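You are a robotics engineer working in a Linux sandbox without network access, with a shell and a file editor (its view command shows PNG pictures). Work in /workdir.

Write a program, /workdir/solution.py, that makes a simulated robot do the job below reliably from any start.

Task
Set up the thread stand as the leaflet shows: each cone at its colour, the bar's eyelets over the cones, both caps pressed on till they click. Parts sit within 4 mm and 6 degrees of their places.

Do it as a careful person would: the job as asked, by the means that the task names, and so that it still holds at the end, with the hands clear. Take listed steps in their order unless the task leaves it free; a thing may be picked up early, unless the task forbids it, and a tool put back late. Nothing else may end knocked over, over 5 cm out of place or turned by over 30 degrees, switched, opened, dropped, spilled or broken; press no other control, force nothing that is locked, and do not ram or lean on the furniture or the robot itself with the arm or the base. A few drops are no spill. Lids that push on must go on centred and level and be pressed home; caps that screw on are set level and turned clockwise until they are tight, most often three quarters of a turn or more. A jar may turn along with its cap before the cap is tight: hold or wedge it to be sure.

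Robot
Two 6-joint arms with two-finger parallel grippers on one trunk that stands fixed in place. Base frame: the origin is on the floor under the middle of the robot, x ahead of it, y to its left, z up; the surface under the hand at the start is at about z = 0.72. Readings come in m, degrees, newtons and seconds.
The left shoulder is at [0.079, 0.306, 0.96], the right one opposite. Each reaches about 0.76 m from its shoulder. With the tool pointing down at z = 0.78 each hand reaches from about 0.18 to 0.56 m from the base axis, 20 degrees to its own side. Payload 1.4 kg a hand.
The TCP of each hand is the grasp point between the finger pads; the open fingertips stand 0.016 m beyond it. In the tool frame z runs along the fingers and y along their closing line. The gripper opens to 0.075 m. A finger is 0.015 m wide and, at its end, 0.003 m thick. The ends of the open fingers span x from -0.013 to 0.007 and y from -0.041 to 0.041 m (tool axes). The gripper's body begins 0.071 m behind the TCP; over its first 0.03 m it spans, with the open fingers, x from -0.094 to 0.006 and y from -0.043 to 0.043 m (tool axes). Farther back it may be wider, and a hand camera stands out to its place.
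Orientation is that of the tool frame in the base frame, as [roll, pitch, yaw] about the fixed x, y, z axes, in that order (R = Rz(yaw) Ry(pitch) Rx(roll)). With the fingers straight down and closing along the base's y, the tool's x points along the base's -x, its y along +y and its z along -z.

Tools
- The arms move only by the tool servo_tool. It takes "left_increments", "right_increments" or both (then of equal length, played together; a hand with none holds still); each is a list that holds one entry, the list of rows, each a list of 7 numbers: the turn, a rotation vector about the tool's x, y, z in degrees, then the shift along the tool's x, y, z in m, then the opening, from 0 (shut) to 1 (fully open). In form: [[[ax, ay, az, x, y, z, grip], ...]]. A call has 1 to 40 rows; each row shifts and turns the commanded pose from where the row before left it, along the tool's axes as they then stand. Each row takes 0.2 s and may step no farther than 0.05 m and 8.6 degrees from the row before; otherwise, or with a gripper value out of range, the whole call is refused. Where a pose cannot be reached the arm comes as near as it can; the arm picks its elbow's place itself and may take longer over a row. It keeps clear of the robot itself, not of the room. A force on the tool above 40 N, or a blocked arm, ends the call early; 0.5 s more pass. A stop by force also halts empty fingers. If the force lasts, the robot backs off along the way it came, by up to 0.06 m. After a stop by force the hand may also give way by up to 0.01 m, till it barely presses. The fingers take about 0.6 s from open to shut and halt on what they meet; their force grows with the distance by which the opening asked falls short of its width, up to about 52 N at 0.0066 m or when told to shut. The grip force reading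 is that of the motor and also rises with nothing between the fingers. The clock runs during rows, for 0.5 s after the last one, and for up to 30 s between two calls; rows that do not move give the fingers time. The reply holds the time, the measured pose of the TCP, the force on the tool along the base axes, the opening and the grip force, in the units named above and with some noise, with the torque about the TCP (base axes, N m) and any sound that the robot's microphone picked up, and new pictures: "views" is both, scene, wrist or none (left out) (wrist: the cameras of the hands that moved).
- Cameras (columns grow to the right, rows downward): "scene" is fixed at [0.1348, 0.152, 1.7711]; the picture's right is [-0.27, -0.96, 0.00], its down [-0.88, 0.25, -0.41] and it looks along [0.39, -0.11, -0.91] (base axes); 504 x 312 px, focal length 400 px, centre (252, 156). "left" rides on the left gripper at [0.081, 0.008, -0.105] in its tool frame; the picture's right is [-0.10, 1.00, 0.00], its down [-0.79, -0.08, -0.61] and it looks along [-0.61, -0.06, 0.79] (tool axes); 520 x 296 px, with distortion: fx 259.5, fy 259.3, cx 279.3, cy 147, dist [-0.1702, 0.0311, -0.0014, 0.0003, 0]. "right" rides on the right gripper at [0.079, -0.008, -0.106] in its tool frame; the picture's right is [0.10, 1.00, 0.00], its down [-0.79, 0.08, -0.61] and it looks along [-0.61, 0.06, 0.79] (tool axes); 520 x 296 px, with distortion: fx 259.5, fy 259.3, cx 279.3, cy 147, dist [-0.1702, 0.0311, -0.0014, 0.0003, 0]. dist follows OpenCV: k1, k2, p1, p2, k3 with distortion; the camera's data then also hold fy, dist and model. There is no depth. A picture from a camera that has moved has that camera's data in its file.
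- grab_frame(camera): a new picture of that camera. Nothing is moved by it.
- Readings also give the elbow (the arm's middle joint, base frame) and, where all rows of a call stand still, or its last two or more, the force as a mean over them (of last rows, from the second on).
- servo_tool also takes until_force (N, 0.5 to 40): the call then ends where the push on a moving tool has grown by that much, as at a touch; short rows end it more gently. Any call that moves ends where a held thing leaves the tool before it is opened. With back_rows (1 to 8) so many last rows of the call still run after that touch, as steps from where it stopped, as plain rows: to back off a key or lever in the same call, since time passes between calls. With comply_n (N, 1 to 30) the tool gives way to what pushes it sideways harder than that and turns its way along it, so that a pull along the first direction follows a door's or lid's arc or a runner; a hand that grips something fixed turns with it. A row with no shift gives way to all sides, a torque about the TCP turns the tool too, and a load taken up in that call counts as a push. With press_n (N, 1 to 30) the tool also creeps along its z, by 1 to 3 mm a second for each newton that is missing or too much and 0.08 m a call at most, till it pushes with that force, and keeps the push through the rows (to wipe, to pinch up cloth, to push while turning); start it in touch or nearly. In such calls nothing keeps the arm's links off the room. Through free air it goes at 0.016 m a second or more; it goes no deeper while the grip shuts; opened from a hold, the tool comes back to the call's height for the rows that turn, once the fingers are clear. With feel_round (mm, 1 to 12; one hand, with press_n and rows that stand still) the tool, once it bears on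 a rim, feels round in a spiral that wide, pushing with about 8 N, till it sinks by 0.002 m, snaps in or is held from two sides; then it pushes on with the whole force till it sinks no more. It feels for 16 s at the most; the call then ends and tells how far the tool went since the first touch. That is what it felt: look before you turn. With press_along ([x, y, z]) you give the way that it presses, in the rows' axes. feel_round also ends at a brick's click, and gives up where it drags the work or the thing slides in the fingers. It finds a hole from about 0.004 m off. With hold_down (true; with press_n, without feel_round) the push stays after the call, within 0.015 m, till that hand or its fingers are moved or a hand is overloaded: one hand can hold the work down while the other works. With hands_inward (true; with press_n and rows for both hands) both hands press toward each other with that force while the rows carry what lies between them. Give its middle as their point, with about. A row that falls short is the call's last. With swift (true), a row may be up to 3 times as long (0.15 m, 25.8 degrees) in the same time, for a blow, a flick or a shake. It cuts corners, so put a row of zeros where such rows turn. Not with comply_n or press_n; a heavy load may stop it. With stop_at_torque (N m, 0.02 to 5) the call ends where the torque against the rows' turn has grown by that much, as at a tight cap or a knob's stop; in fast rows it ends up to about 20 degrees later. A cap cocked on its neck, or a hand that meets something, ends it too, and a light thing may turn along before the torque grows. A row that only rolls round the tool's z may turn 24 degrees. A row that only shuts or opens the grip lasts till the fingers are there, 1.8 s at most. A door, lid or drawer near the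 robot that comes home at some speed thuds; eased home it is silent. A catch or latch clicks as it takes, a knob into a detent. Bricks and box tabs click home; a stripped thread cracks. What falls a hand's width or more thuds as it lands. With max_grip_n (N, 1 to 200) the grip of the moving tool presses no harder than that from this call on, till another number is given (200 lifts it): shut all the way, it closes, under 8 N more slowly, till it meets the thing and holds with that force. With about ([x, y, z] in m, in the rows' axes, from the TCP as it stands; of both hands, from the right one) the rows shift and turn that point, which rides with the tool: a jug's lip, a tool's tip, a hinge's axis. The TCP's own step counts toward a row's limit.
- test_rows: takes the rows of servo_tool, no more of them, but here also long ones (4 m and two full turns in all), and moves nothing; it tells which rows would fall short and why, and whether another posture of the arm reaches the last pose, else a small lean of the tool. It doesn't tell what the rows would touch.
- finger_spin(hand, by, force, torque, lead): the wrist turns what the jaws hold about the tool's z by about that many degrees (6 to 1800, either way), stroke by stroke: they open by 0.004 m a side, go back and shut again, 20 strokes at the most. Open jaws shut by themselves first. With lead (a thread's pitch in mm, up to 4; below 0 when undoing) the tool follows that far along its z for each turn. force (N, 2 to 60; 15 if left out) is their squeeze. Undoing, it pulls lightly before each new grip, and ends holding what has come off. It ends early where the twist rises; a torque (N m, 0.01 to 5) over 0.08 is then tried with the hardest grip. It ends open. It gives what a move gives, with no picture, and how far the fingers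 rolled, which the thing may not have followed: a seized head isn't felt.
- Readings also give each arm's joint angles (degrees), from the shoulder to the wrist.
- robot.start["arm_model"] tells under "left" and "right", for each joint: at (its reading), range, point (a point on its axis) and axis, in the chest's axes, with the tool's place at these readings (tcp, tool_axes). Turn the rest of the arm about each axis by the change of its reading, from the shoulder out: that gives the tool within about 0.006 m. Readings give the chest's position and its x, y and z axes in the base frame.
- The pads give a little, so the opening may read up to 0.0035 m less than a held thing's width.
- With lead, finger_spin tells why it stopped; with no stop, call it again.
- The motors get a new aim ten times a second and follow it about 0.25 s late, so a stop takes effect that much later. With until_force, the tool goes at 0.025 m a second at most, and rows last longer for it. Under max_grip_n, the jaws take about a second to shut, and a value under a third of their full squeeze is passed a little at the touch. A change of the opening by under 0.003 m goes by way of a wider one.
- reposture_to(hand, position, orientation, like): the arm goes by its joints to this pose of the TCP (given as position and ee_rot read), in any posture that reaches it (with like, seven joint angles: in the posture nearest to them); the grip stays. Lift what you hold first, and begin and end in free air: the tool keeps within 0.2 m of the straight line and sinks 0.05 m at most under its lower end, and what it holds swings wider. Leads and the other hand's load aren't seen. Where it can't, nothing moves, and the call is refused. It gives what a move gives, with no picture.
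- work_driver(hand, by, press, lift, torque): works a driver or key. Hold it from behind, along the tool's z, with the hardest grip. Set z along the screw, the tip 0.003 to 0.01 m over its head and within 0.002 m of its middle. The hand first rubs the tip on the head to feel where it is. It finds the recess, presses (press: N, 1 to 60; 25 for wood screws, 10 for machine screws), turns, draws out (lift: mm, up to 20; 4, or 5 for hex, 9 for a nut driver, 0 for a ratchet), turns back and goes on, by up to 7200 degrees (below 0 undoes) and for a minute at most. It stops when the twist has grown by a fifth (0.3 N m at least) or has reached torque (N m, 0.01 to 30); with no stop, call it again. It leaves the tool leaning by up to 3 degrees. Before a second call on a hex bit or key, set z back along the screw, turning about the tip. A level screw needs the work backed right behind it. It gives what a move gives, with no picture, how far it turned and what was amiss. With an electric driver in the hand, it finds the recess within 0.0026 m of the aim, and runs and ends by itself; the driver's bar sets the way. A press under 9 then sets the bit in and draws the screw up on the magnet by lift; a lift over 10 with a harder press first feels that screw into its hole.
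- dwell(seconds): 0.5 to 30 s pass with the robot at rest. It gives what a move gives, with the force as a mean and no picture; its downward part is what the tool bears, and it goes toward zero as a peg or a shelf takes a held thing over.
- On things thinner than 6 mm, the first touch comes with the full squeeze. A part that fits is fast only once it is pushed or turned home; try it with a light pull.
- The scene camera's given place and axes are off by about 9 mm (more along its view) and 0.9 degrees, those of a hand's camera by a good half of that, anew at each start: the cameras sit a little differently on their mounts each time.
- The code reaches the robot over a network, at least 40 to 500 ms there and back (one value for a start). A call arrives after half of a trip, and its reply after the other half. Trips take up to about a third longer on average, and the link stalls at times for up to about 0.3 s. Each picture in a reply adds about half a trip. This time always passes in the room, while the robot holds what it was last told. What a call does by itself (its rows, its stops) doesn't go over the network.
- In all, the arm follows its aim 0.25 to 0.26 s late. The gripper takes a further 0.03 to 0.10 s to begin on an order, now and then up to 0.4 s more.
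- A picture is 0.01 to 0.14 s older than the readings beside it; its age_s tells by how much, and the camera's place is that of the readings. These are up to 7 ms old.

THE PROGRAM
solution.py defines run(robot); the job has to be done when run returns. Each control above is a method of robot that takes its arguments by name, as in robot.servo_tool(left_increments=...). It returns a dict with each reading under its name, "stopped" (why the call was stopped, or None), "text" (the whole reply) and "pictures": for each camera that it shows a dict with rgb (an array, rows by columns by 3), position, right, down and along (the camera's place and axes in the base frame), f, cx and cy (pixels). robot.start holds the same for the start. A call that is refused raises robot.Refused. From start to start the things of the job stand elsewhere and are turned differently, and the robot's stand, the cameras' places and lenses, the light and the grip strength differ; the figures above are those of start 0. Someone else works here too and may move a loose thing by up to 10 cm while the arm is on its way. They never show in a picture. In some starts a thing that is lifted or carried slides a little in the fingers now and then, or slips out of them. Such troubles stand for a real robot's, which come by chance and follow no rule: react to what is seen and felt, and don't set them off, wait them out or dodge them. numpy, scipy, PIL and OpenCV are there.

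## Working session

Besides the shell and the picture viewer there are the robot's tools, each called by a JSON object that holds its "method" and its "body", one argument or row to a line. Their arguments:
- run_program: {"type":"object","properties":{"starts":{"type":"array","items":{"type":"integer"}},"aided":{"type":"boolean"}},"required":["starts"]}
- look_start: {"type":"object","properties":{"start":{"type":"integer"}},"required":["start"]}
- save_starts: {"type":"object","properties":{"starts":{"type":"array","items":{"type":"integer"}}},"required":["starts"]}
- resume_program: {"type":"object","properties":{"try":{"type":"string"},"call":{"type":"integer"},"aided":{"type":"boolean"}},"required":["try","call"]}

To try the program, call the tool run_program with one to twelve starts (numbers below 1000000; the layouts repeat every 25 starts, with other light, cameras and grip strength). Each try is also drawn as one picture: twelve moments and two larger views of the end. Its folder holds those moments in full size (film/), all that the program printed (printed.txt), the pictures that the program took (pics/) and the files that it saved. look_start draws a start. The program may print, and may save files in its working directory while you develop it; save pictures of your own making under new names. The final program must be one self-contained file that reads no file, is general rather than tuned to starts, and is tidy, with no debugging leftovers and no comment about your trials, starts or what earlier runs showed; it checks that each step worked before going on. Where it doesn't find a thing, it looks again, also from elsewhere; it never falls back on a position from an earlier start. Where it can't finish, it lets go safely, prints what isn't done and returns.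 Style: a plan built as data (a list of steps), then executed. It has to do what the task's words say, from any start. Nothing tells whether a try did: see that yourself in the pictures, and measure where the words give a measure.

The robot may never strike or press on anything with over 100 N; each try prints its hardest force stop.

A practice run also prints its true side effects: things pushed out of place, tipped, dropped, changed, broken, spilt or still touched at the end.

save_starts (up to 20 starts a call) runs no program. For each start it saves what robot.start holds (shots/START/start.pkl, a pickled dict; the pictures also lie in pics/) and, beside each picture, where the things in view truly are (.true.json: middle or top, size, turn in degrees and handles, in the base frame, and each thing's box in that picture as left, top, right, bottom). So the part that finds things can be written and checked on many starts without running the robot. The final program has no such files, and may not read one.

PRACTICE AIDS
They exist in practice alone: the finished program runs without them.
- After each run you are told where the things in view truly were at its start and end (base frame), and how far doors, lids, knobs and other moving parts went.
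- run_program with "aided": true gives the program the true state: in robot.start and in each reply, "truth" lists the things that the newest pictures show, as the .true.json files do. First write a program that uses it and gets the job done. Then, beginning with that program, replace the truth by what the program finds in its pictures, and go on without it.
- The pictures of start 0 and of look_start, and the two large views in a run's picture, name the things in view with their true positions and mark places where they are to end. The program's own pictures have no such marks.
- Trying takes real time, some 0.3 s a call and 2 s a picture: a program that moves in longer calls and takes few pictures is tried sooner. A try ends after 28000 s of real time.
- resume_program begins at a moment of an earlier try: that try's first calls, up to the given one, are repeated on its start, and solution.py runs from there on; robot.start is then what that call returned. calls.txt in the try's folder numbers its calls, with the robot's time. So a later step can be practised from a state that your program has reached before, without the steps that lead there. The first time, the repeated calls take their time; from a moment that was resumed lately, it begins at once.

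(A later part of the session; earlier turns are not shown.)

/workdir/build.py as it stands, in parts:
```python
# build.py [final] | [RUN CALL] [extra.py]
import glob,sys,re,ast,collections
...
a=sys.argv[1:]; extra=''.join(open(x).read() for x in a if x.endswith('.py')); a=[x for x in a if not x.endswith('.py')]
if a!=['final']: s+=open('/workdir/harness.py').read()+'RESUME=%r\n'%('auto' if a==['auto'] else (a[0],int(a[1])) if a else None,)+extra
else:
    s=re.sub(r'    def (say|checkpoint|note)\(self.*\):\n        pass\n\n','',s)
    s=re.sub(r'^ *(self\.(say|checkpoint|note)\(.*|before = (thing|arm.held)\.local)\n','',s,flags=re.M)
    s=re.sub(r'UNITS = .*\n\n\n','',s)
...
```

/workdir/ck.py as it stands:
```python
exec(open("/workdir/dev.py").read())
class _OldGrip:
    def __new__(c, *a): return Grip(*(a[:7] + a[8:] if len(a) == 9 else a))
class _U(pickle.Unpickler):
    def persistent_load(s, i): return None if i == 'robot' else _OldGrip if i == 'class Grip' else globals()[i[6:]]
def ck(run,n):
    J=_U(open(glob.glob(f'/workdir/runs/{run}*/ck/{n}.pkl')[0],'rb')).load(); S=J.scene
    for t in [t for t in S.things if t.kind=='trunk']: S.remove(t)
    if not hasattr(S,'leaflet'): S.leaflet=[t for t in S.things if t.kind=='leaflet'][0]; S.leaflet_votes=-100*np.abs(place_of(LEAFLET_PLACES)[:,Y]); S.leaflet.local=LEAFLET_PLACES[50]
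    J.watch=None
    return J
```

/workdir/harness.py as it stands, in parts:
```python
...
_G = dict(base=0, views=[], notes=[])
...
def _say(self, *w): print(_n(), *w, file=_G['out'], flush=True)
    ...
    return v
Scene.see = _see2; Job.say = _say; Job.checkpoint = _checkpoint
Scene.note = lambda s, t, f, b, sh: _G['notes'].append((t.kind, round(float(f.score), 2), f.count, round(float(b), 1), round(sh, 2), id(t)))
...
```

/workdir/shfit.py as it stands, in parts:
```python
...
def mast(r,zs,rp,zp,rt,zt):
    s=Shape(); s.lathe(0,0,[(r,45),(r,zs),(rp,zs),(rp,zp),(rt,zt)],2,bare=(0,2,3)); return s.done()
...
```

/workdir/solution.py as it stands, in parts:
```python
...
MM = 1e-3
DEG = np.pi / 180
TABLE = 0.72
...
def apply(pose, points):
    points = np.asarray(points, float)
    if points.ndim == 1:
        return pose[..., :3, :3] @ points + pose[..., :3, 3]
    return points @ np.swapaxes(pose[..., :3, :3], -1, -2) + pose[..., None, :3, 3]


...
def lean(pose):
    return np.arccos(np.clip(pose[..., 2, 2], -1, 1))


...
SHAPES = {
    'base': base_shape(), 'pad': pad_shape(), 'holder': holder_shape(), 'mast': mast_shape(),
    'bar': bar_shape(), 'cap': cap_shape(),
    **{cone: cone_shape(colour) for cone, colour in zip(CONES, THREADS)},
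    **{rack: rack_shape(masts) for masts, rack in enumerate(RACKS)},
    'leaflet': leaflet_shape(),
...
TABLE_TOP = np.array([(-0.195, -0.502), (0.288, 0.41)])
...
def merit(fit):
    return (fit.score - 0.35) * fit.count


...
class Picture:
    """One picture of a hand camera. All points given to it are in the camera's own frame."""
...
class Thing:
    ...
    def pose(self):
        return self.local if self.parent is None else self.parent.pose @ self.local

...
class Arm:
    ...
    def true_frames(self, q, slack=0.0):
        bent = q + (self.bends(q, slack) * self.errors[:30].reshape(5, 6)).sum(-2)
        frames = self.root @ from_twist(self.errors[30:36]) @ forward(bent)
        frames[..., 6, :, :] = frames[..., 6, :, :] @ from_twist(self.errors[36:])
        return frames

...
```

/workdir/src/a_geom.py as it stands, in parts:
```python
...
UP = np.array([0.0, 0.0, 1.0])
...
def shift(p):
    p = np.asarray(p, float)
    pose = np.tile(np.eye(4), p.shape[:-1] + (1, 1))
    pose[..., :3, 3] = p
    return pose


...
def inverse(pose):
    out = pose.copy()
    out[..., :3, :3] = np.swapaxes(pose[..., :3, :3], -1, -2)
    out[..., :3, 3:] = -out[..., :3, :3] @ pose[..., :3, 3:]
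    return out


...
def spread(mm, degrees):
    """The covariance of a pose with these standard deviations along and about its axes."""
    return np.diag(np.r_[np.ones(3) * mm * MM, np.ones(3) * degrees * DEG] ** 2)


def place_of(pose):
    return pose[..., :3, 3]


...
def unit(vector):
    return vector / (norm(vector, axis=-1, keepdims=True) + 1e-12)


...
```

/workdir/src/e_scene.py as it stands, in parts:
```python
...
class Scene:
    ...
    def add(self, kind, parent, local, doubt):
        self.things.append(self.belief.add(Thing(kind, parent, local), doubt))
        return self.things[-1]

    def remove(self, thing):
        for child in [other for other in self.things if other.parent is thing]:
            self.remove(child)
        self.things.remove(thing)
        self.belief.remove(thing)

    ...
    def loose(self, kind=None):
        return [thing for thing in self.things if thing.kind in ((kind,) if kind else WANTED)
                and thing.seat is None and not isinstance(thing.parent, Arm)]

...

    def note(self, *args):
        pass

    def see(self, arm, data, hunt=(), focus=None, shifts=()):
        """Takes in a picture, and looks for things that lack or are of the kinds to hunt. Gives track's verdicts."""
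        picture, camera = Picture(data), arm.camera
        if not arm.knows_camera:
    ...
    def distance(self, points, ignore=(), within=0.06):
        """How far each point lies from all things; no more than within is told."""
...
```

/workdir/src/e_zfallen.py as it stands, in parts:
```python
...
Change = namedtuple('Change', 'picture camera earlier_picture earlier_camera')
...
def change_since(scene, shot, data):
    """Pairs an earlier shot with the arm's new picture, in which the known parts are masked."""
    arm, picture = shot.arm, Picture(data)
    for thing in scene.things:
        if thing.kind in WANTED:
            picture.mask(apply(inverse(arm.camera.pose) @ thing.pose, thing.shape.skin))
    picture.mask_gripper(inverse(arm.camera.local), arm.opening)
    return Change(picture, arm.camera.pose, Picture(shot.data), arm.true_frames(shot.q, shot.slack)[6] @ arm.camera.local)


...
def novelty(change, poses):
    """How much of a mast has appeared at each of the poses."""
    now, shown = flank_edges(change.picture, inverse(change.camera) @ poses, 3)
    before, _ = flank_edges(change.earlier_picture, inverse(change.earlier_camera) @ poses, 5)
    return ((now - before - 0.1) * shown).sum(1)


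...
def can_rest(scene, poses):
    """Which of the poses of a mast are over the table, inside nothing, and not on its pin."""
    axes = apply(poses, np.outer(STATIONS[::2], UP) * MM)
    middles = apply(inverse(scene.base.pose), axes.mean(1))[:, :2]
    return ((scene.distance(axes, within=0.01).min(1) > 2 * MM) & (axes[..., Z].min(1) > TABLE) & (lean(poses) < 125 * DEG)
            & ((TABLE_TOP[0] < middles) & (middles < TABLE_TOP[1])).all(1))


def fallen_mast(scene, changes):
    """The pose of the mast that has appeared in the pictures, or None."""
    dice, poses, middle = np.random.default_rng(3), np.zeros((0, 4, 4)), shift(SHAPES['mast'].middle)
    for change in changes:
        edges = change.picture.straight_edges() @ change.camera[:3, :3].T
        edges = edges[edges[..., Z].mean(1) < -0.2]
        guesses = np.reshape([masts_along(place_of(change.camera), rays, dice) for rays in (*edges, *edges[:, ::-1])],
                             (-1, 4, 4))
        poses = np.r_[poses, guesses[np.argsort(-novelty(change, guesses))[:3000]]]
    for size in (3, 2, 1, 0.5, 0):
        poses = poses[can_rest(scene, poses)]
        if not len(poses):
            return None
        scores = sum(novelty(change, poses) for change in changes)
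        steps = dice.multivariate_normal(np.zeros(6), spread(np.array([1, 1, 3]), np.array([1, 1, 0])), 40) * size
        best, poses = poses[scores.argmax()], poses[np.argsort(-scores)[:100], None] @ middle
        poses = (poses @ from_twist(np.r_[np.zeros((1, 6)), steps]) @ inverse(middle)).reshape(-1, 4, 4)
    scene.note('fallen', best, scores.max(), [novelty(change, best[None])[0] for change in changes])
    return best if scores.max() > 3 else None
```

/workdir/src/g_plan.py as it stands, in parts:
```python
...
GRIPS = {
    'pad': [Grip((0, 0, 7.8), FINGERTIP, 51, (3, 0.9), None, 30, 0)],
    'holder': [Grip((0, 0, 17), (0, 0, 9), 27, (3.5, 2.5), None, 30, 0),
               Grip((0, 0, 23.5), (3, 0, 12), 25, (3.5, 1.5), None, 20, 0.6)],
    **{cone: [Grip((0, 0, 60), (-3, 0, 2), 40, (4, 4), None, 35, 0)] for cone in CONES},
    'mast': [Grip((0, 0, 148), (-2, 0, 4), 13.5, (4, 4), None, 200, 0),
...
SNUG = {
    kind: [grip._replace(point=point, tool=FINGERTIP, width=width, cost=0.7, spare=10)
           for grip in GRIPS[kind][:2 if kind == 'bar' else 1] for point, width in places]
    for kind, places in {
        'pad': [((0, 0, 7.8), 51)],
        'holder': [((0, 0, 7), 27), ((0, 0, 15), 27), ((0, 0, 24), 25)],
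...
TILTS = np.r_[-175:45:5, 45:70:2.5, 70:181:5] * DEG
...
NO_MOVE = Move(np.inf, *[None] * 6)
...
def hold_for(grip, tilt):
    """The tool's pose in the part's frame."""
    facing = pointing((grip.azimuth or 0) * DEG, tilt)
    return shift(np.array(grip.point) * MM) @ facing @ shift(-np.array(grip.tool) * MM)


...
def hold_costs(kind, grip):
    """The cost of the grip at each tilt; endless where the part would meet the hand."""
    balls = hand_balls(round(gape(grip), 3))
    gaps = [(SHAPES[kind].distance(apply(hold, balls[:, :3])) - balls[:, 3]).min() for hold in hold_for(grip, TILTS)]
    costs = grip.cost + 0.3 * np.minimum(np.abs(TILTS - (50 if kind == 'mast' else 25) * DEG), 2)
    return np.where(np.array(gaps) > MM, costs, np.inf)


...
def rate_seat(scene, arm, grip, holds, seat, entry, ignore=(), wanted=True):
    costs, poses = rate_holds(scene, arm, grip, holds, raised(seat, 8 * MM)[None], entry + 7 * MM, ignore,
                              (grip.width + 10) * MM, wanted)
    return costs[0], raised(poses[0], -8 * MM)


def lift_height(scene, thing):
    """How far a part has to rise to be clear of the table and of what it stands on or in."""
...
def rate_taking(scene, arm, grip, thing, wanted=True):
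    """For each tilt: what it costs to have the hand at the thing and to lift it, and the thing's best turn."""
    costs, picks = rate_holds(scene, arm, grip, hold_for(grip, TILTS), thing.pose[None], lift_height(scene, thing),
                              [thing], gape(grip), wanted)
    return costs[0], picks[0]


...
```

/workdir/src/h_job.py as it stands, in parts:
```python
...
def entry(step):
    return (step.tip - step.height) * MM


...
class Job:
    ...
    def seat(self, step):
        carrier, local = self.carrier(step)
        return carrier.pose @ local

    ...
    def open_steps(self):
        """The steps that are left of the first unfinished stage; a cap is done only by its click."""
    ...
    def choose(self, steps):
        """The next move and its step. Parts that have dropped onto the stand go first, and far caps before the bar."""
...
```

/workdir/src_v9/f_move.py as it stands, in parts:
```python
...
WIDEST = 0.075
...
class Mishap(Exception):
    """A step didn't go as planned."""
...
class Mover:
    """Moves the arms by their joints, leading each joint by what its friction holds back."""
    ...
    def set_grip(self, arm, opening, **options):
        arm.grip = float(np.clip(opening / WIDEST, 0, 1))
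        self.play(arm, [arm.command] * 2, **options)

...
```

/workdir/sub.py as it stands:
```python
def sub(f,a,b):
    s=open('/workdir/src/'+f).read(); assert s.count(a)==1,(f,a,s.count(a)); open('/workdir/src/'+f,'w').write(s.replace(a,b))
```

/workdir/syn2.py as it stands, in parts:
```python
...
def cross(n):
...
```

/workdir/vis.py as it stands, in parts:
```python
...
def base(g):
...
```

```bash
cd /workdir && cat x4.py; echo ------; cat x7.py; echo ------; cat lib.py; echo -----; cat vs.py; echo ----; cat t74.py; nproc; ls runs | tail -30
```

```text
# forced drops at random (experiment)
_start=int(os.getcwd().split('start')[-1]); _r=np.random.default_rng(_start)
DROPS={k:[int(_r.integers(n)),_r.uniform(0.15,1)] for k,n in dict(pad=4,holder=4,cone=4,mast=2,bar=1,cap=2).items() if _r.uniform()<0.6}
if RESUME: DROPS={k:v for k,v in DROPS.items() if k in os.environ.get('KEEP','')}
_travel=Mover.travel; _trace=Mover.trace
def _travel2(self,arm,*a,**k):
    _G['drop']=None
    if arm.held is not None and (kind:=arm.held.kind.split()[-1]) in DROPS:
        DROPS[kind][0]-=1
        if DROPS[kind][0]<0: _G['drop']=DROPS.pop(kind)[1]
    try: _travel(self,arm,*a,**k)
    finally: _G['drop']=None
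def _trace2(self,arm,path,free,snap):
    share=_G.pop('drop',None)
    if not share: return _trace(self,arm,path,free,snap)
    P=place_of(forward(np.array(path))[:,6]); d=np.r_[0,np.cumsum(norm(np.diff(P,axis=0),axis=1))]; k=min(len(path)-1,max(2,int(np.searchsorted(d,share*d[-1]))))
    _trace(self,arm,path[:k],False,False); arm.grip=min(1,(arm.opening+0.014)/WIDEST); _trace(self,arm,path[k:k+1],False,False); self.set_grip(arm,0)
    _say(None,'FORCED DROP',arm.held.kind,'%.2f'%share,apply(inverse(self.scene.base.pose),place_of(arm.held.pose))/MM); arm.adrift=True
    raise Mishap('the held thing left the tool')
Mover.travel=_travel2; Mover.trace=_trace2
_do=Job.do_stage
def _do2(self,stage):
    need={'holder':'pad','cone':'holder'}.get(stage[0].part)
    if need: stage=[s for s in stage if (need,s.index) in self.seated]
    try: _do(self,stage)
    except Stuck as e:
        _say(None,'STUCK',e); print('STUCK',e)
        if stage[0].part in('mast','bar','cap'): raise
        self.scene.leads.clear()
        for k in WANTED:
            if k.endswith(stage[0].part): WANTED[k]=min(WANTED[k],self.scene.count(k))
Job.do_stage=_do2
------

# forced drop of the first carried part after a resume from run 031; ends when that part is seated (experiment)
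_r=np.random.default_rng([int(c) for c in os.path.basename(os.getcwd()) if c.isdigit()])
_travel=Mover.travel; _trace=Mover.trace; _thread=Job.thread_on
def _thread2(self,arm,step):
    if RESUME[0]<'032' and not _G.get('dropped'): _G['drop']=_r.uniform(0.2,1); _G['dropped']=True; _G['armed']=False
    _thread(self,arm,step)
def _travel2(self,arm,*a,**k):
    _G['armed']=arm.held is not None; _travel(self,arm,*a,**k)
def _trace2(self,arm,path,free,snap):
    share=_G.pop('drop',None) if _G.pop('armed',None) else None
    if not share: return _trace(self,arm,path,free,snap)
    P=place_of(forward(np.array(path))[:,6]); d=np.r_[0,np.cumsum(norm(np.diff(P,axis=0),axis=1))]; k=min(len(path)-1,max(2,int(np.searchsorted(d,share*d[-1]))))
    _trace(self,arm,path[:k],False,False); arm.grip=min(1,(arm.opening+0.014)/WIDEST); _trace(self,arm,path[k:k+1],False,False); self.set_grip(arm,0)
    _say(None,'FORCED DROP',arm.held.kind,'%.2f'%share,apply(inverse(self.scene.base.pose),place_of(arm.held.pose))/MM); arm.adrift=True
    print('DROP',arm.held.kind,'%.2f'%share,apply(inverse(self.scene.base.pose),place_of(arm.held.pose))/MM)
    raise Mishap('the held thing left the tool')
Mover.travel=_travel2; Mover.trace=_trace2; Job.thread_on=_thread2
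_open=Job.open_steps
def _open2(self):
    steps=_open(self); _G.setdefault('seated',len(self.scene.seated()))
    if len(self.scene.seated())>_G['seated'] and not self.scene.lacking() and not any(t.kind in self.scene.astray for t in self.scene.loose() if lean(t.pose)>0.2): print('RECOVERED'); return []
    return steps
Job.open_steps=_open2
------
exec(open('ck.py').read())
def inc(f): exec(open(f).read().split("\nif __name__")[0],globals())
inc('vs.py')
DR={'025_start100':174,'025_start103':170,'025_start105':172,'025_start106':172,'025_start107':182,'025_start108':167,'025_start111':168,'033_start116':154,'034_start124':174}
-----
# vs.py RUN scale cols [a b] : the program's views with its beliefs drawn in
exec(open('ck.py').read())
def views(run): return pickle.load(open(glob.glob(f'/workdir/runs/{run}*/views.pkl')[0],'rb'))
def grid(ims,cols):
    ims=ims+[ims[0]*0]*(-len(ims)%cols); cv2.imwrite('v/a.png',np.vstack([np.hstack(ims[i:i+cols]) for i in range(0,len(ims),cols)]))
if __name__=='__main__':
    run,s,cols=sys.argv[1],float(sys.argv[2]),int(sys.argv[3]); a,b=(map(int,sys.argv[4:6]) if len(sys.argv)>4 else (0,999)); ims=[]
    for v in views(run):
        if a<=v['n']<=b:
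            pic=Picture(v['data']); pic.mask_gripper(inverse(v['mount']),v['opening'])
            ims.append(draw(pic,[(SHAPES[k],inverse(v['camera'])@P,(),(0,255,0) if ok else (0,0,255) if ok is False else (0,255,255)) for k,P,ok,held,seated in v['things'] if not seated and k not in FIXTURES+('base',)],s=s,text='%d %s'%(v['n'],v['side'])))
    grid(ims,cols)
----
exec(open('lib.py').read())
ims=[]
for run in ('031_start134','031_start124','031_start113'):
    V=views(run)[:10]
    for v in V[:2]+V[5:9]: ims.append(draw(Picture(v['data']),[],s=0.62,text='%s %d %s'%(run[-3:],v['n'],v['side'])))
grid(ims,6//2)
for run,n in DR.items():
    V=views(run); s=''
    for v in V:
        if v['n']>n and run<'03':
            d=[norm(place_of(v['camera'])-place_of(o['camera'])) for o in V[:10]]
            if min(d)<0.03: s+=' %d~%d(%.0f)'%(v['n'],np.argmin(d),min(d)*1000)
    print(run,s)
2
029_start79
029_start80
029_start81
029_start82
029_start83
029_start84
029_start85
029_start86
030_start82
030_start84
031_start113
031_start116
031_start119
031_start124
031_start132
031_start134
032_start87
032_start88
032_start89
032_start90
032_start91
032_start92
032_start93
032_start94
032_start95
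032_start96
032_start97
032_start98
033_start116
034_start124
```

```bash
cd /workdir && diff -r src_v9 src | head -150; cat runs/032_start89/printed.txt; cat runs/032_start93/printed.txt; grep -n -i "left the tool" runs/0*/calls.txt | head
```

```text
diff -r src_v9/a_geom.py src/a_geom.py
89a90,93
> def unit(vector):
>     return vector / (norm(vector, axis=-1, keepdims=True) + 1e-12)
> 
> 
diff -r src_v9/b_shapes.py src/b_shapes.py
183a184
> END_FOR_END = shift(MAST_TOP * MM * UP) @ turn(X, np.pi)
diff -r src_v9/c_see.py src/c_see.py
11a12,16
> def direction_of(normals):
>     """The nearest of the eight directions that edges are sorted by."""
>     return np.round(bearing(normals) / (np.pi / 8)).astype(int) % 8
> 
> 
40a46,48
>     def mask(self, points):
>         cv2.fillConvexPoly(self.masked, cv2.convexHull(self.pixels(points).round().astype(np.int32)), 1)
> 
54c62
<         return points[ok], pixels[ok], along[:, ::-1] * (-1, 1) / (norm(along, axis=1, keepdims=True) + 1e-12)
---
>         return points[ok], pixels[ok], unit(along[:, ::-1] * (-1, 1))
117a126,132
>     def straight_edges(self):
>         """For each long straight edge, the rays through its two ends."""
>         ends = cv2.createLineSegmentDetector().detect(self.rgb.mean(2).astype(np.uint8))[0].reshape(-1, 2, 2)
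>         flat = cv2.undistortPoints((ends.reshape(-1, 1, 2) - self.centre) / self.focal, np.eye(3), self.lens)
>         rays = unit(np.insert(flat.reshape(-1, 2, 2), Z, 1, 2))
>         return rays[(norm(ends[:, 0] - ends[:, 1], axis=1) > 18) & self.cells(ends.mean(1))[2]]
> 
122c137
<         direction = np.round(bearing(normals[::every]) / (np.pi / 8)).astype(int) % 8
---
>         direction = direction_of(normals[::every])
diff -r src_v9/e_scene.py src/e_scene.py
153a154,162
>     def orient(self, picture, camera, mast):
>         """Turns a lying mast end for end if the picture shows its pin at the other end."""
>         pose, doubt = inverse(camera.pose) @ mast.pose, spread(np.array([1.5, 1.5, 12]), np.array([1, 1, 0]))
>         blockers = self.blockers(camera, mast.shape, pose, mast)
>         kept, turned = (picture.search(mast.shape, way, doubt, blockers) for way in (pose, pose @ END_FOR_END))
>         self.note('orient', mast.pose, merit(kept), merit(turned))
>         if merit(turned) > merit(kept) + 3:
>             self.belief.reset(mast, None, camera.pose @ turned.pose, doubt)
> 
165a175,176
>         if focus in self.loose('mast') and lies(focus.pose):
>             self.orient(picture, camera, focus)
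293,295c304,305
<         astray = kind in self.astray and kind != 'rack'
<         if astray or kind != 'mast':
<             found += self.comb(picture, camera, kind, astray)
---
>         if kind != 'mast':
>             found += self.comb(picture, camera, kind, kind in self.astray and kind != 'rack')
Only in src: e_zfallen.py
diff -r src_v9/g_plan.py src/g_plan.py
58,59c58
<     way = UP - tool[..., :3, 2]
<     return shift(distance * way / (norm(way, axis=-1, keepdims=True) + 1e-9)) @ tool
---
>     return shift(distance * unit(UP - tool[..., :3, 2])) @ tool
diff -r src_v9/h_job.py src/h_job.py
75c75
<         self.sought = set()
---
>         self.sought, self.shots = set(), []
100a101,102
>                     if hunt:
>                         self.shots.append(Shot(arm, arm.q, arm.slack, self.mover.reply['pictures'][arm.side]))
132a135,136
>         if kind == 'mast':
>             self.retrace()
139a144,160
> 
>     def retrace(self):
>         """Takes the first pictures anew; where a mast has appeared in them, looks at it from close by."""
>         scene, changes = self.scene, []
>         for shot in self.shots:
>             arm = shot.arm
>             with contextlib.suppress(Mishap):
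>                 self.park(scene.other(arm))
>                 self.mover.travel(arm, arm.true_frames(shot.q)[6], WIDEST)
>                 self.mover.look(arm)
>                 changes.append(change_since(scene, shot, self.mover.reply['pictures'][arm.side]))
>         pose = fallen_mast(scene, changes) if 'mast' in scene.lacking() else None
>         if pose is not None:
>             mast = scene.add('mast', None, pose, spread(np.array([2, 2, 6]), np.array([1.5, 1.5, 0])))
>             mast.sightings = 2
>             for side in (-30, 40):
>                 self.look_at(apply(pose, np.outer(STATIONS, UP) * MM), side, 0.24, focus=mast, shifts=MISFITS)
Trying again (pad): the way to the pad is not free.
Trying again (mast): stopped in row 15 (left hand): the held thing left the tool; the commanded pose is now the measured one.
Trying again (mast): the mast is not where it was.
Stopped, as no mast is in sight and in reach. Not done: mast 2, bar 1, cap 1, cap 2.
Trying again (pad): the pad is not where it was.
Trying again (cone): stopped in row 12 (left hand): the held thing left the tool; the commanded pose is now the measured one.
```

```bash
cd /workdir && cat sub.py ck.py && python - <<'E'
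from sub import sub
sub('e_zfallen.py',"""    return Change(picture, arm.camera.pose, Picture(shot.data), arm.true_frames(shot.q, shot.slack)[6] @ arm.camera.local)
""","""    earlier_camera = arm.true_frames(shot.q, shot.slack)[6] @ arm.camera.local
    return Change(picture, arm.camera.pose, Picture(shot.data), earlier_camera)
""")
sub('e_zfallen.py',"""    return ((scene.distance(axes, within=0.01).min(1) > 2 * MM) & (axes[..., Z].min(1) > TABLE) & (lean(poses) < 125 * DEG)
            & ((TABLE_TOP[0] < middles) & (middles < TABLE_TOP[1])).all(1))
""","""    free = (scene.distance(axes, within=0.01).min(1) > 2 * MM) & (axes[..., Z].min(1) > TABLE)
    return free & (lean(poses) < 125 * DEG) & ((TABLE_TOP[0] < middles) & (middles < TABLE_TOP[1])).all(1)
""")
sub('e_zfallen.py',"scene.note('fallen', best, scores.max(), [novelty(change, best[None])[0] for change in changes])","scene.say('fallen', apply(best, SHAPES['mast'].middle), best[:3, 2], scores.max(), np.array([novelty(change, best[None])[0] for change in changes]))")
sub('e_scene.py',"self.note('orient', mast.pose, merit(kept), merit(turned))","self.say('orient', mast.middle, mast.pose[:3, 2], merit(kept), merit(turned))")
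sub('e_scene.py',"""    def note(self, *args):
        pass
""","""    def note(self, *args):
        pass

    def say(self, *words):
        pass
""")
s=open('build.py').read(); s=s.replace(r"(self\.(say|checkpoint|note)\(.*|",r"((self|scene)\.(say|checkpoint|note)\(.*|"); open('build.py','w').write(s)
s=open('harness.py').read(); s=s.replace("Job.say = _say;","Job.say = Scene.say = _say;"); open('harness.py','w').write(s)
E
python build.py final; cp final_v9.py solution.py; ls runs/031_start134/ck | sort -n | tr '\n' ' '; grep -n "==" runs/031_start134/out.txt | cut -c1-150
```

```text
def sub(f,a,b):
    s=open('/workdir/src/'+f).read(); assert s.count(a)==1,(f,a,s.count(a)); open('/workdir/src/'+f,'w').write(s.replace(a,b))
exec(open("/workdir/dev.py").read())
class _OldGrip:
    def __new__(c, *a): return Grip(*(a[:7] + a[8:] if len(a) == 9 else a))
class _U(pickle.Unpickler):
    def persistent_load(s, i): return None if i == 'robot' else _OldGrip if i == 'class Grip' else globals()[i[6:]]
def ck(run,n):
    J=_U(open(glob.glob(f'/workdir/runs/{run}*/ck/{n}.pkl')[0],'rb')).load(); S=J.scene
    for t in [t for t in S.things if t.kind=='trunk']: S.remove(t)
    if not hasattr(S,'leaflet'): S.leaflet=[t for t in S.things if t.kind=='leaflet'][0]; S.leaflet_votes=-100*np.abs(place_of(LEAFLET_PLACES)[:,Y]); S.leaflet.local=LEAFLET_PLACES[50]
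    J.watch=None
    return J
used once: []
long: []
15.pkl 28.pkl 46.pkl 61.pkl 73.pkl 88.pkl 100.pkl 111.pkl 124.pkl 134.pkl 147.pkl 157.pkl 167.pkl 179.pkl 196.pkl 215.pkl 228.pkl 243.pkl 251.pkl 12:15 == ('pad', 0) direct left (0, 0, 7.8) cost 0.56 tilt 40 [ 0.53 -0.15  0.72] lean 0
26:28 == ('pad', 1) direct right (0, 0, 7.8) cost 0.47 tilt 45 [ 0.45 -0.26  0.72] lean 0
47:46 == ('pad', 2) direct right (0, 0, 7.8) cost 0.38 tilt 40 [ 0.7  -0.26  0.72] lean 0
68:61 == ('pad', 3) direct right (0, 0, 7.8) cost 0.77 tilt 48 [ 0.53 -0.41  0.72] lean 0
81:73 == ('holder', 0) direct left (0, 0, 17) cost 0.30 tilt 30 [ 0.45 -0.15  0.72] lean 0
96:88 == ('holder', 1) direct right (0, 0, 17) cost 0.15 tilt 45 [ 0.48 -0.34  0.72] lean 0
108:100 == ('holder', 2) direct right (0, 0, 17) cost 0.39 tilt 50 [ 0.46 -0.4   0.72] lean 0
120:111 == ('holder', 3) ('relay', array([0.46, 0.06, 0.72]), np.float64(0.097379882568026)) right (0, np.int64(-88), 8.5) cost -0.44 tilt 30 [0.46 0.
131:124 == ('holder', 3) direct right (0, 0, 17) cost 0.08 tilt 40 [ 0.7  -0.36  0.72] lean 0
142:134 == ('cone', 3) direct left (0, 0, 60) cost 0.09 tilt 35 [0.63 0.38 0.72] lean 0
156:147 == ('cone', 2) direct left (0, 0, 60) cost 0.04 tilt 30 [0.45 0.24 0.72] lean 0
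167:157 == ('cone', 1) direct left (0, 0, 60) cost 0.01 tilt 25 [0.46 0.43 0.72] lean 0
178:167 == ('cone', 0) direct left (0, 0, 60) cost 0.01 tilt 25 [0.43 0.32 0.72] lean 0
191:179 == ('mast', 0) direct left (0, 0, 148) cost 0.06 tilt 55 [0.73 0.35 0.72] lean 0
209:196 == ('mast', 1) direct left (0, 0, 148) cost 0.12 tilt 68 [0.76 0.41 0.72] lean 0
228:215 == ('bar', 0) direct left (-31, 37.5, 7.6) cost 0.56 tilt 35 [0.47 0.06 0.72] lean 0
241:228 == ('cap', 1) direct right (0, 0, 10) cost 0.28 tilt 45 [ 0.56 -0.25  0.72] lean 0
256:243 == ('cap', 0) ('relay', array([ 0.45, -0.01,  0.72]), np.float64(0.0)) right (0, 0, 10) cost 0.65 tilt 25 [ 0.38 -0.36  0.72] lean 0
262:251 == ('cap', 0) direct left (0, 0, 10) cost 0.24 tilt 35 [ 0.45 -0.01  0.72] lean 0
```

```bash
cd /workdir && cat > t80.py <<'E'
exec(open('lib.py').read())
import time
def place(S,foot,axis):
    z=unit(np.array(axis,float)); x=unit(np.cross((0.3,1,0.01),z)); P=shift(np.array(foot)*MM); P[:3,:3]=np.c_[x,np.cross(z,x),z]; return S.base.pose@P
s30,c30=np.sin(30*DEG),np.cos(30*DEG)
cases={'up table':((60,200,0),UP),'up plate':((50,110,13.5),UP),'up plate mid':((50,0,13.5),UP),'up behind':((79,40,0),UP),
 'lean leaflet y=120':((66,120,16),(0.42,0,0.9)),'lean leaflet y=0':((60,0,16),(0.5,0,0.86)),'lean leaflet y=180':((30,180,5),(0.7,0,0.71)),
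 'lying table':((-20,200,7),(1,0.3,0)),'lying plate':((40,160,20.5),(0,-1,0.0)),'lying half':((35,60,22),(0.1,1,-0.08)),'lying gap':((80,-100,7),(0,1,0)),'lying front':((-70,-100,7),(0,1,0))}
for run,n in (('031_start134',196),('031_start124',174)):
  for name,(foot,axis) in cases.items():
    J=ck(run,n); S=J.scene
    for t in S.loose('mast'): S.remove(t)
    P=place(S,foot,axis); m=S.add('mast',None,P,spread(1,1)); m.sightings=3
    t0=time.time(); mv,step=J.choose(J.open_steps())
    print(run[-3:],name,'rest',can_rest(S,P[None])[0],'%.0fs'%(time.time()-t0),'NO MOVE' if mv is NO_MOVE else ('%.2f'%mv.cost,mv.arm.side,mv.grip.point,mv.grip.tool,'tilt %.0f'%(np.arccos(-mv.hold[2,2])/DEG),'direct' if mv.spot is None else 'relay'),flush=True)
E
python t80.py
```

```text
134 up table rest False 1s ('0.01', 'left', (0, 0, 148), (-2, 0, 4), 'tilt 50', 'direct')
134 up plate rest False 1s ('0.23', 'left', (0, 0, 148), (-2, 0, 4), 'tilt 50', 'direct')
134 up plate mid rest False 1s ('0.00', 'right', (0, 0, 148), (-2, 0, 4), 'tilt 50', 'direct')
134 up behind rest False 1s ('0.13', 'right', (0, 0, 148), (-2, 0, 4), 'tilt 63', 'direct')
134 lean leaflet y=120 rest False 1s ('0.39', 'left', (0, 0, 148), (-2, 0, 4), 'tilt 70', 'direct')
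134 lean leaflet y=0 rest False 1s ('0.53', 'left', (0, 0, 148), (-2, 0, 4), 'tilt 85', 'direct')
134 lean leaflet y=180 rest False 1s ('0.51', 'left', (0, 0, 128), (-2, 0, 4), 'tilt 85', 'direct')
134 lying table rest False 11s ('2.44', 'left', (0, 0, 50), (1, 0, 11), 'tilt 105', 'relay')
134 lying plate rest False 24s NO MOVE
134 lying half rest False 3s ('1.74', 'left', (0, 0, 145), (1, 0, 11), 'tilt 80', 'direct')
134 lying gap rest False 22s NO MOVE
134 lying front rest False 11s NO MOVETraceback (most recent call last):
  File "/workdir/t80.py", line 11, in <module>
    J=ck(run,n); S=J.scene
  File "<string>", line 7, in ck
IndexError: list index out of range
```

```bash
cd /workdir && cat > t81.py <<'E'
exec(open('t80.py').read().split('for run,n in')[0])
for name in ('lying front','lying table','lying plate'):
    foot,axis=cases[name]
    J=ck('031_start134',196); S=J.scene
    for t in S.loose('mast'): S.remove(t)
    P=place(S,foot,axis); m=S.add('mast',None,P,spread(1,1)); m.sightings=3
    print(name,place_of(S.base.pose),lift_height(S,m),[(t.kind,t.middle) for t in S.loose()])
    step=J.open_steps()[0]
    for arm in S.arms:
        for g in GRIPS['mast']+SNUG['mast']:
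            h=hold_costs('mast',g); c,p=rate_taking(S,arm,g,m); c=c+h; ok=np.isfinite(c)
            s=rate_seat(S,arm,g,hold_for(g,TILTS),J.seat(step),entry(step),[m])[0]+h
            print(arm.side,g.point,'hold',(TILTS[np.isfinite(h)]/DEG).round().astype(int)[[0,-1]],'take',dict(zip((TILTS[ok]/DEG).round().astype(int).tolist(),c[ok].round(1).tolist())),'seat',(TILTS[np.isfinite(s)]/DEG).round().astype(int)[[0,-1]] if np.isfinite(s).any() else None)
E
python t81.py
```

```text
lying front [0.55 0.06 0.72] 0.03 [('bar', array([0.44, 0.06, 0.73])), ('cap', array([ 0.56, -0.25,  0.73])), ('cap', array([ 0.39, -0.36,  0.73])), ('rack', array([0.74, 0.38, 0.74])), ('mast', array([0.48, 0.06, 0.73]))]
right (0, 0, 148) hold [-125  130] take {} seat [40 95]
right (0, 0, 128) hold [-125  130] take {} seat [40 95]
right (0, 0, 145) hold [-125  135] take {} seat [40 95]
right (0, 0, 50) hold [-175  180] take {} seat [50 75]
right (0, 0, 80) hold [-175  180] take {} seat [40 90]
right (0, 0, 110) hold [-135  170] take {} seat [40 95]
left (0, 0, 148) hold [-125  130] take {} seat [45 95]
left (0, 0, 128) hold [-125  130] take {} seat [45 95]
left (0, 0, 145) hold [-125  135] take {} seat [45 95]
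left (0, 0, 50) hold [-175  180] take {} seat [50 60]
left (0, 0, 80) hold [-175  180] take {} seat [40 85]
left (0, 0, 110) hold [-135  170] take {} seat [40 95]
lying table [0.55 0.06 0.72] 0.05 [('bar', array([0.44, 0.06, 0.73])), ('cap', array([ 0.56, -0.25,  0.73])), ('cap', array([ 0.39, -0.36,  0.73])), ('rack', array([0.74, 0.38, 0.74])), ('mast', array([0.62, 0.29, 0.73]))]
right (0, 0, 148) hold [-125  130] take {} seat [40 95]
right (0, 0, 128) hold [-125  130] take {} seat [40 95]
right (0, 0, 145) hold [-125  135] take {} seat [40 95]
right (0, 0, 50) hold [-175  180] take {} seat [50 75]
right (0, 0, 80) hold [-175  180] take {} seat [40 90]
right (0, 0, 110) hold [-135  170] take {} seat [40 95]
left (0, 0, 148) hold [-125  130] take {} seat [45 95]
left (0, 0, 128) hold [-125  130] take {} seat [45 95]
left (0, 0, 145) hold [-125  135] take {} seat [45 95]
left (0, 0, 50) hold [-175  180] take {100: 2.2, 105: 1.1, 110: 1.1, 115: 1.1, 120: 1.2, 125: 1.4, 130: 1.6, 135: 1.7, 140: 1.9} seat [50 60]
left (0, 0, 80) hold [-175  180] take {110: 1.1, 115: 1.1, 120: 1.2, 125: 1.4, 130: 1.5, 135: 1.6, 140: 1.9} seat [40 85]
left (0, 0, 110) hold [-135  170] take {115: 2.1, 120: 2.0, 125: 3.1, 130: 3.1, 135: 3.2} seat [40 95]
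lying plate [0.55 0.06 0.72] 0.08 [('bar', array([0.44, 0.06, 0.73])), ('cap', array([ 0.56, -0.25,  0.73])), ('cap', array([ 0.39, -0.36,  0.73])), ('rack', array([0.74, 0.38, 0.74])), ('mast', array([0.59, 0.13, 0.74]))]
right (0, 0, 148) hold [-125  130] take {} seat [40 95]
right (0, 0, 128) hold [-125  130] take {} seat [40 95]
right (0, 0, 145) hold [-125  135] take {} seat [40 95]
right (0, 0, 50) hold [-175  180] take {} seat [50 75]
right (0, 0, 80) hold [-175  180] take {} seat [40 90]
right (0, 0, 110) hold [-135  170] take {} seat [40 95]
left (0, 0, 148) hold [-125  130] take {} seat [45 95]
left (0, 0, 128) hold [-125  130] take {} seat [45 95]
left (0, 0, 145) hold [-125  135] take {} seat [45 95]
left (0, 0, 50) hold [-175  180] take {} seat [50 60]
left (0, 0, 80) hold [-175  180] take {} seat [40 85]
left (0, 0, 110) hold [-135  170] take {} seat [40 95]
```

```bash
cd /workdir && cat > x8.py <<'E'

# forced drops in mid-carry (experiment): both masts, the bar and perhaps a cap
_r=np.random.default_rng([int(c) for c in os.path.basename(os.getcwd()) if c.isdigit()])
DROPS={('mast',0):_r.uniform(0.25,0.95),('mast',1):_r.uniform(0.25,0.95),('bar',0):_r.uniform(0.25,0.95),('cap',int(_r.integers(2))):_r.uniform(0.25,0.95)}
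if RESUME: DROPS={}
_travel=Mover.travel; _trace=Mover.trace; _thread=Job.thread_on; _call=Mover.call
def _thread2(self,arm,step):
    _G['drop']=DROPS.pop(step[:2],None); _G['armed']=False; _thread(self,arm,step)
def _travel2(self,arm,*a,**k):
    _G['armed']=arm.held is not None; _travel(self,arm,*a,**k)
def _call2(self,control,**k):
    o=_G.pop('open_to',None)
    if o:
        for key in k:
            if key.endswith('_increments'):
                for row in k[key][0][-3:]: row[6]=o
    return _call(self,control,**k)
def _trace2(self,arm,path,free,snap):
    share=_G.pop('drop',None) if _G.pop('armed',None) else None
    if not share: return _trace(self,arm,path,free,snap)
    k=min(len(path),30,max(3,int(share*len(path))+1))
    _G['open_to']=min(1,(arm.opening+0.014)/WIDEST); _trace(self,arm,path[:k],False,False); self.set_grip(arm,0)
    at=apply(inverse(self.scene.base.pose),place_of(arm.held.pose))/MM
    _say(None,'FORCED DROP',arm.held.kind,'%.2f'%share,at); print('DROP',arm.held.kind,at.round())
    raise Mishap('forced')
Mover.travel=_travel2; Mover.trace=_trace2; Job.thread_on=_thread2; Mover.call=_call2
E
python build.py x8.py
```

```text
(no output)
```

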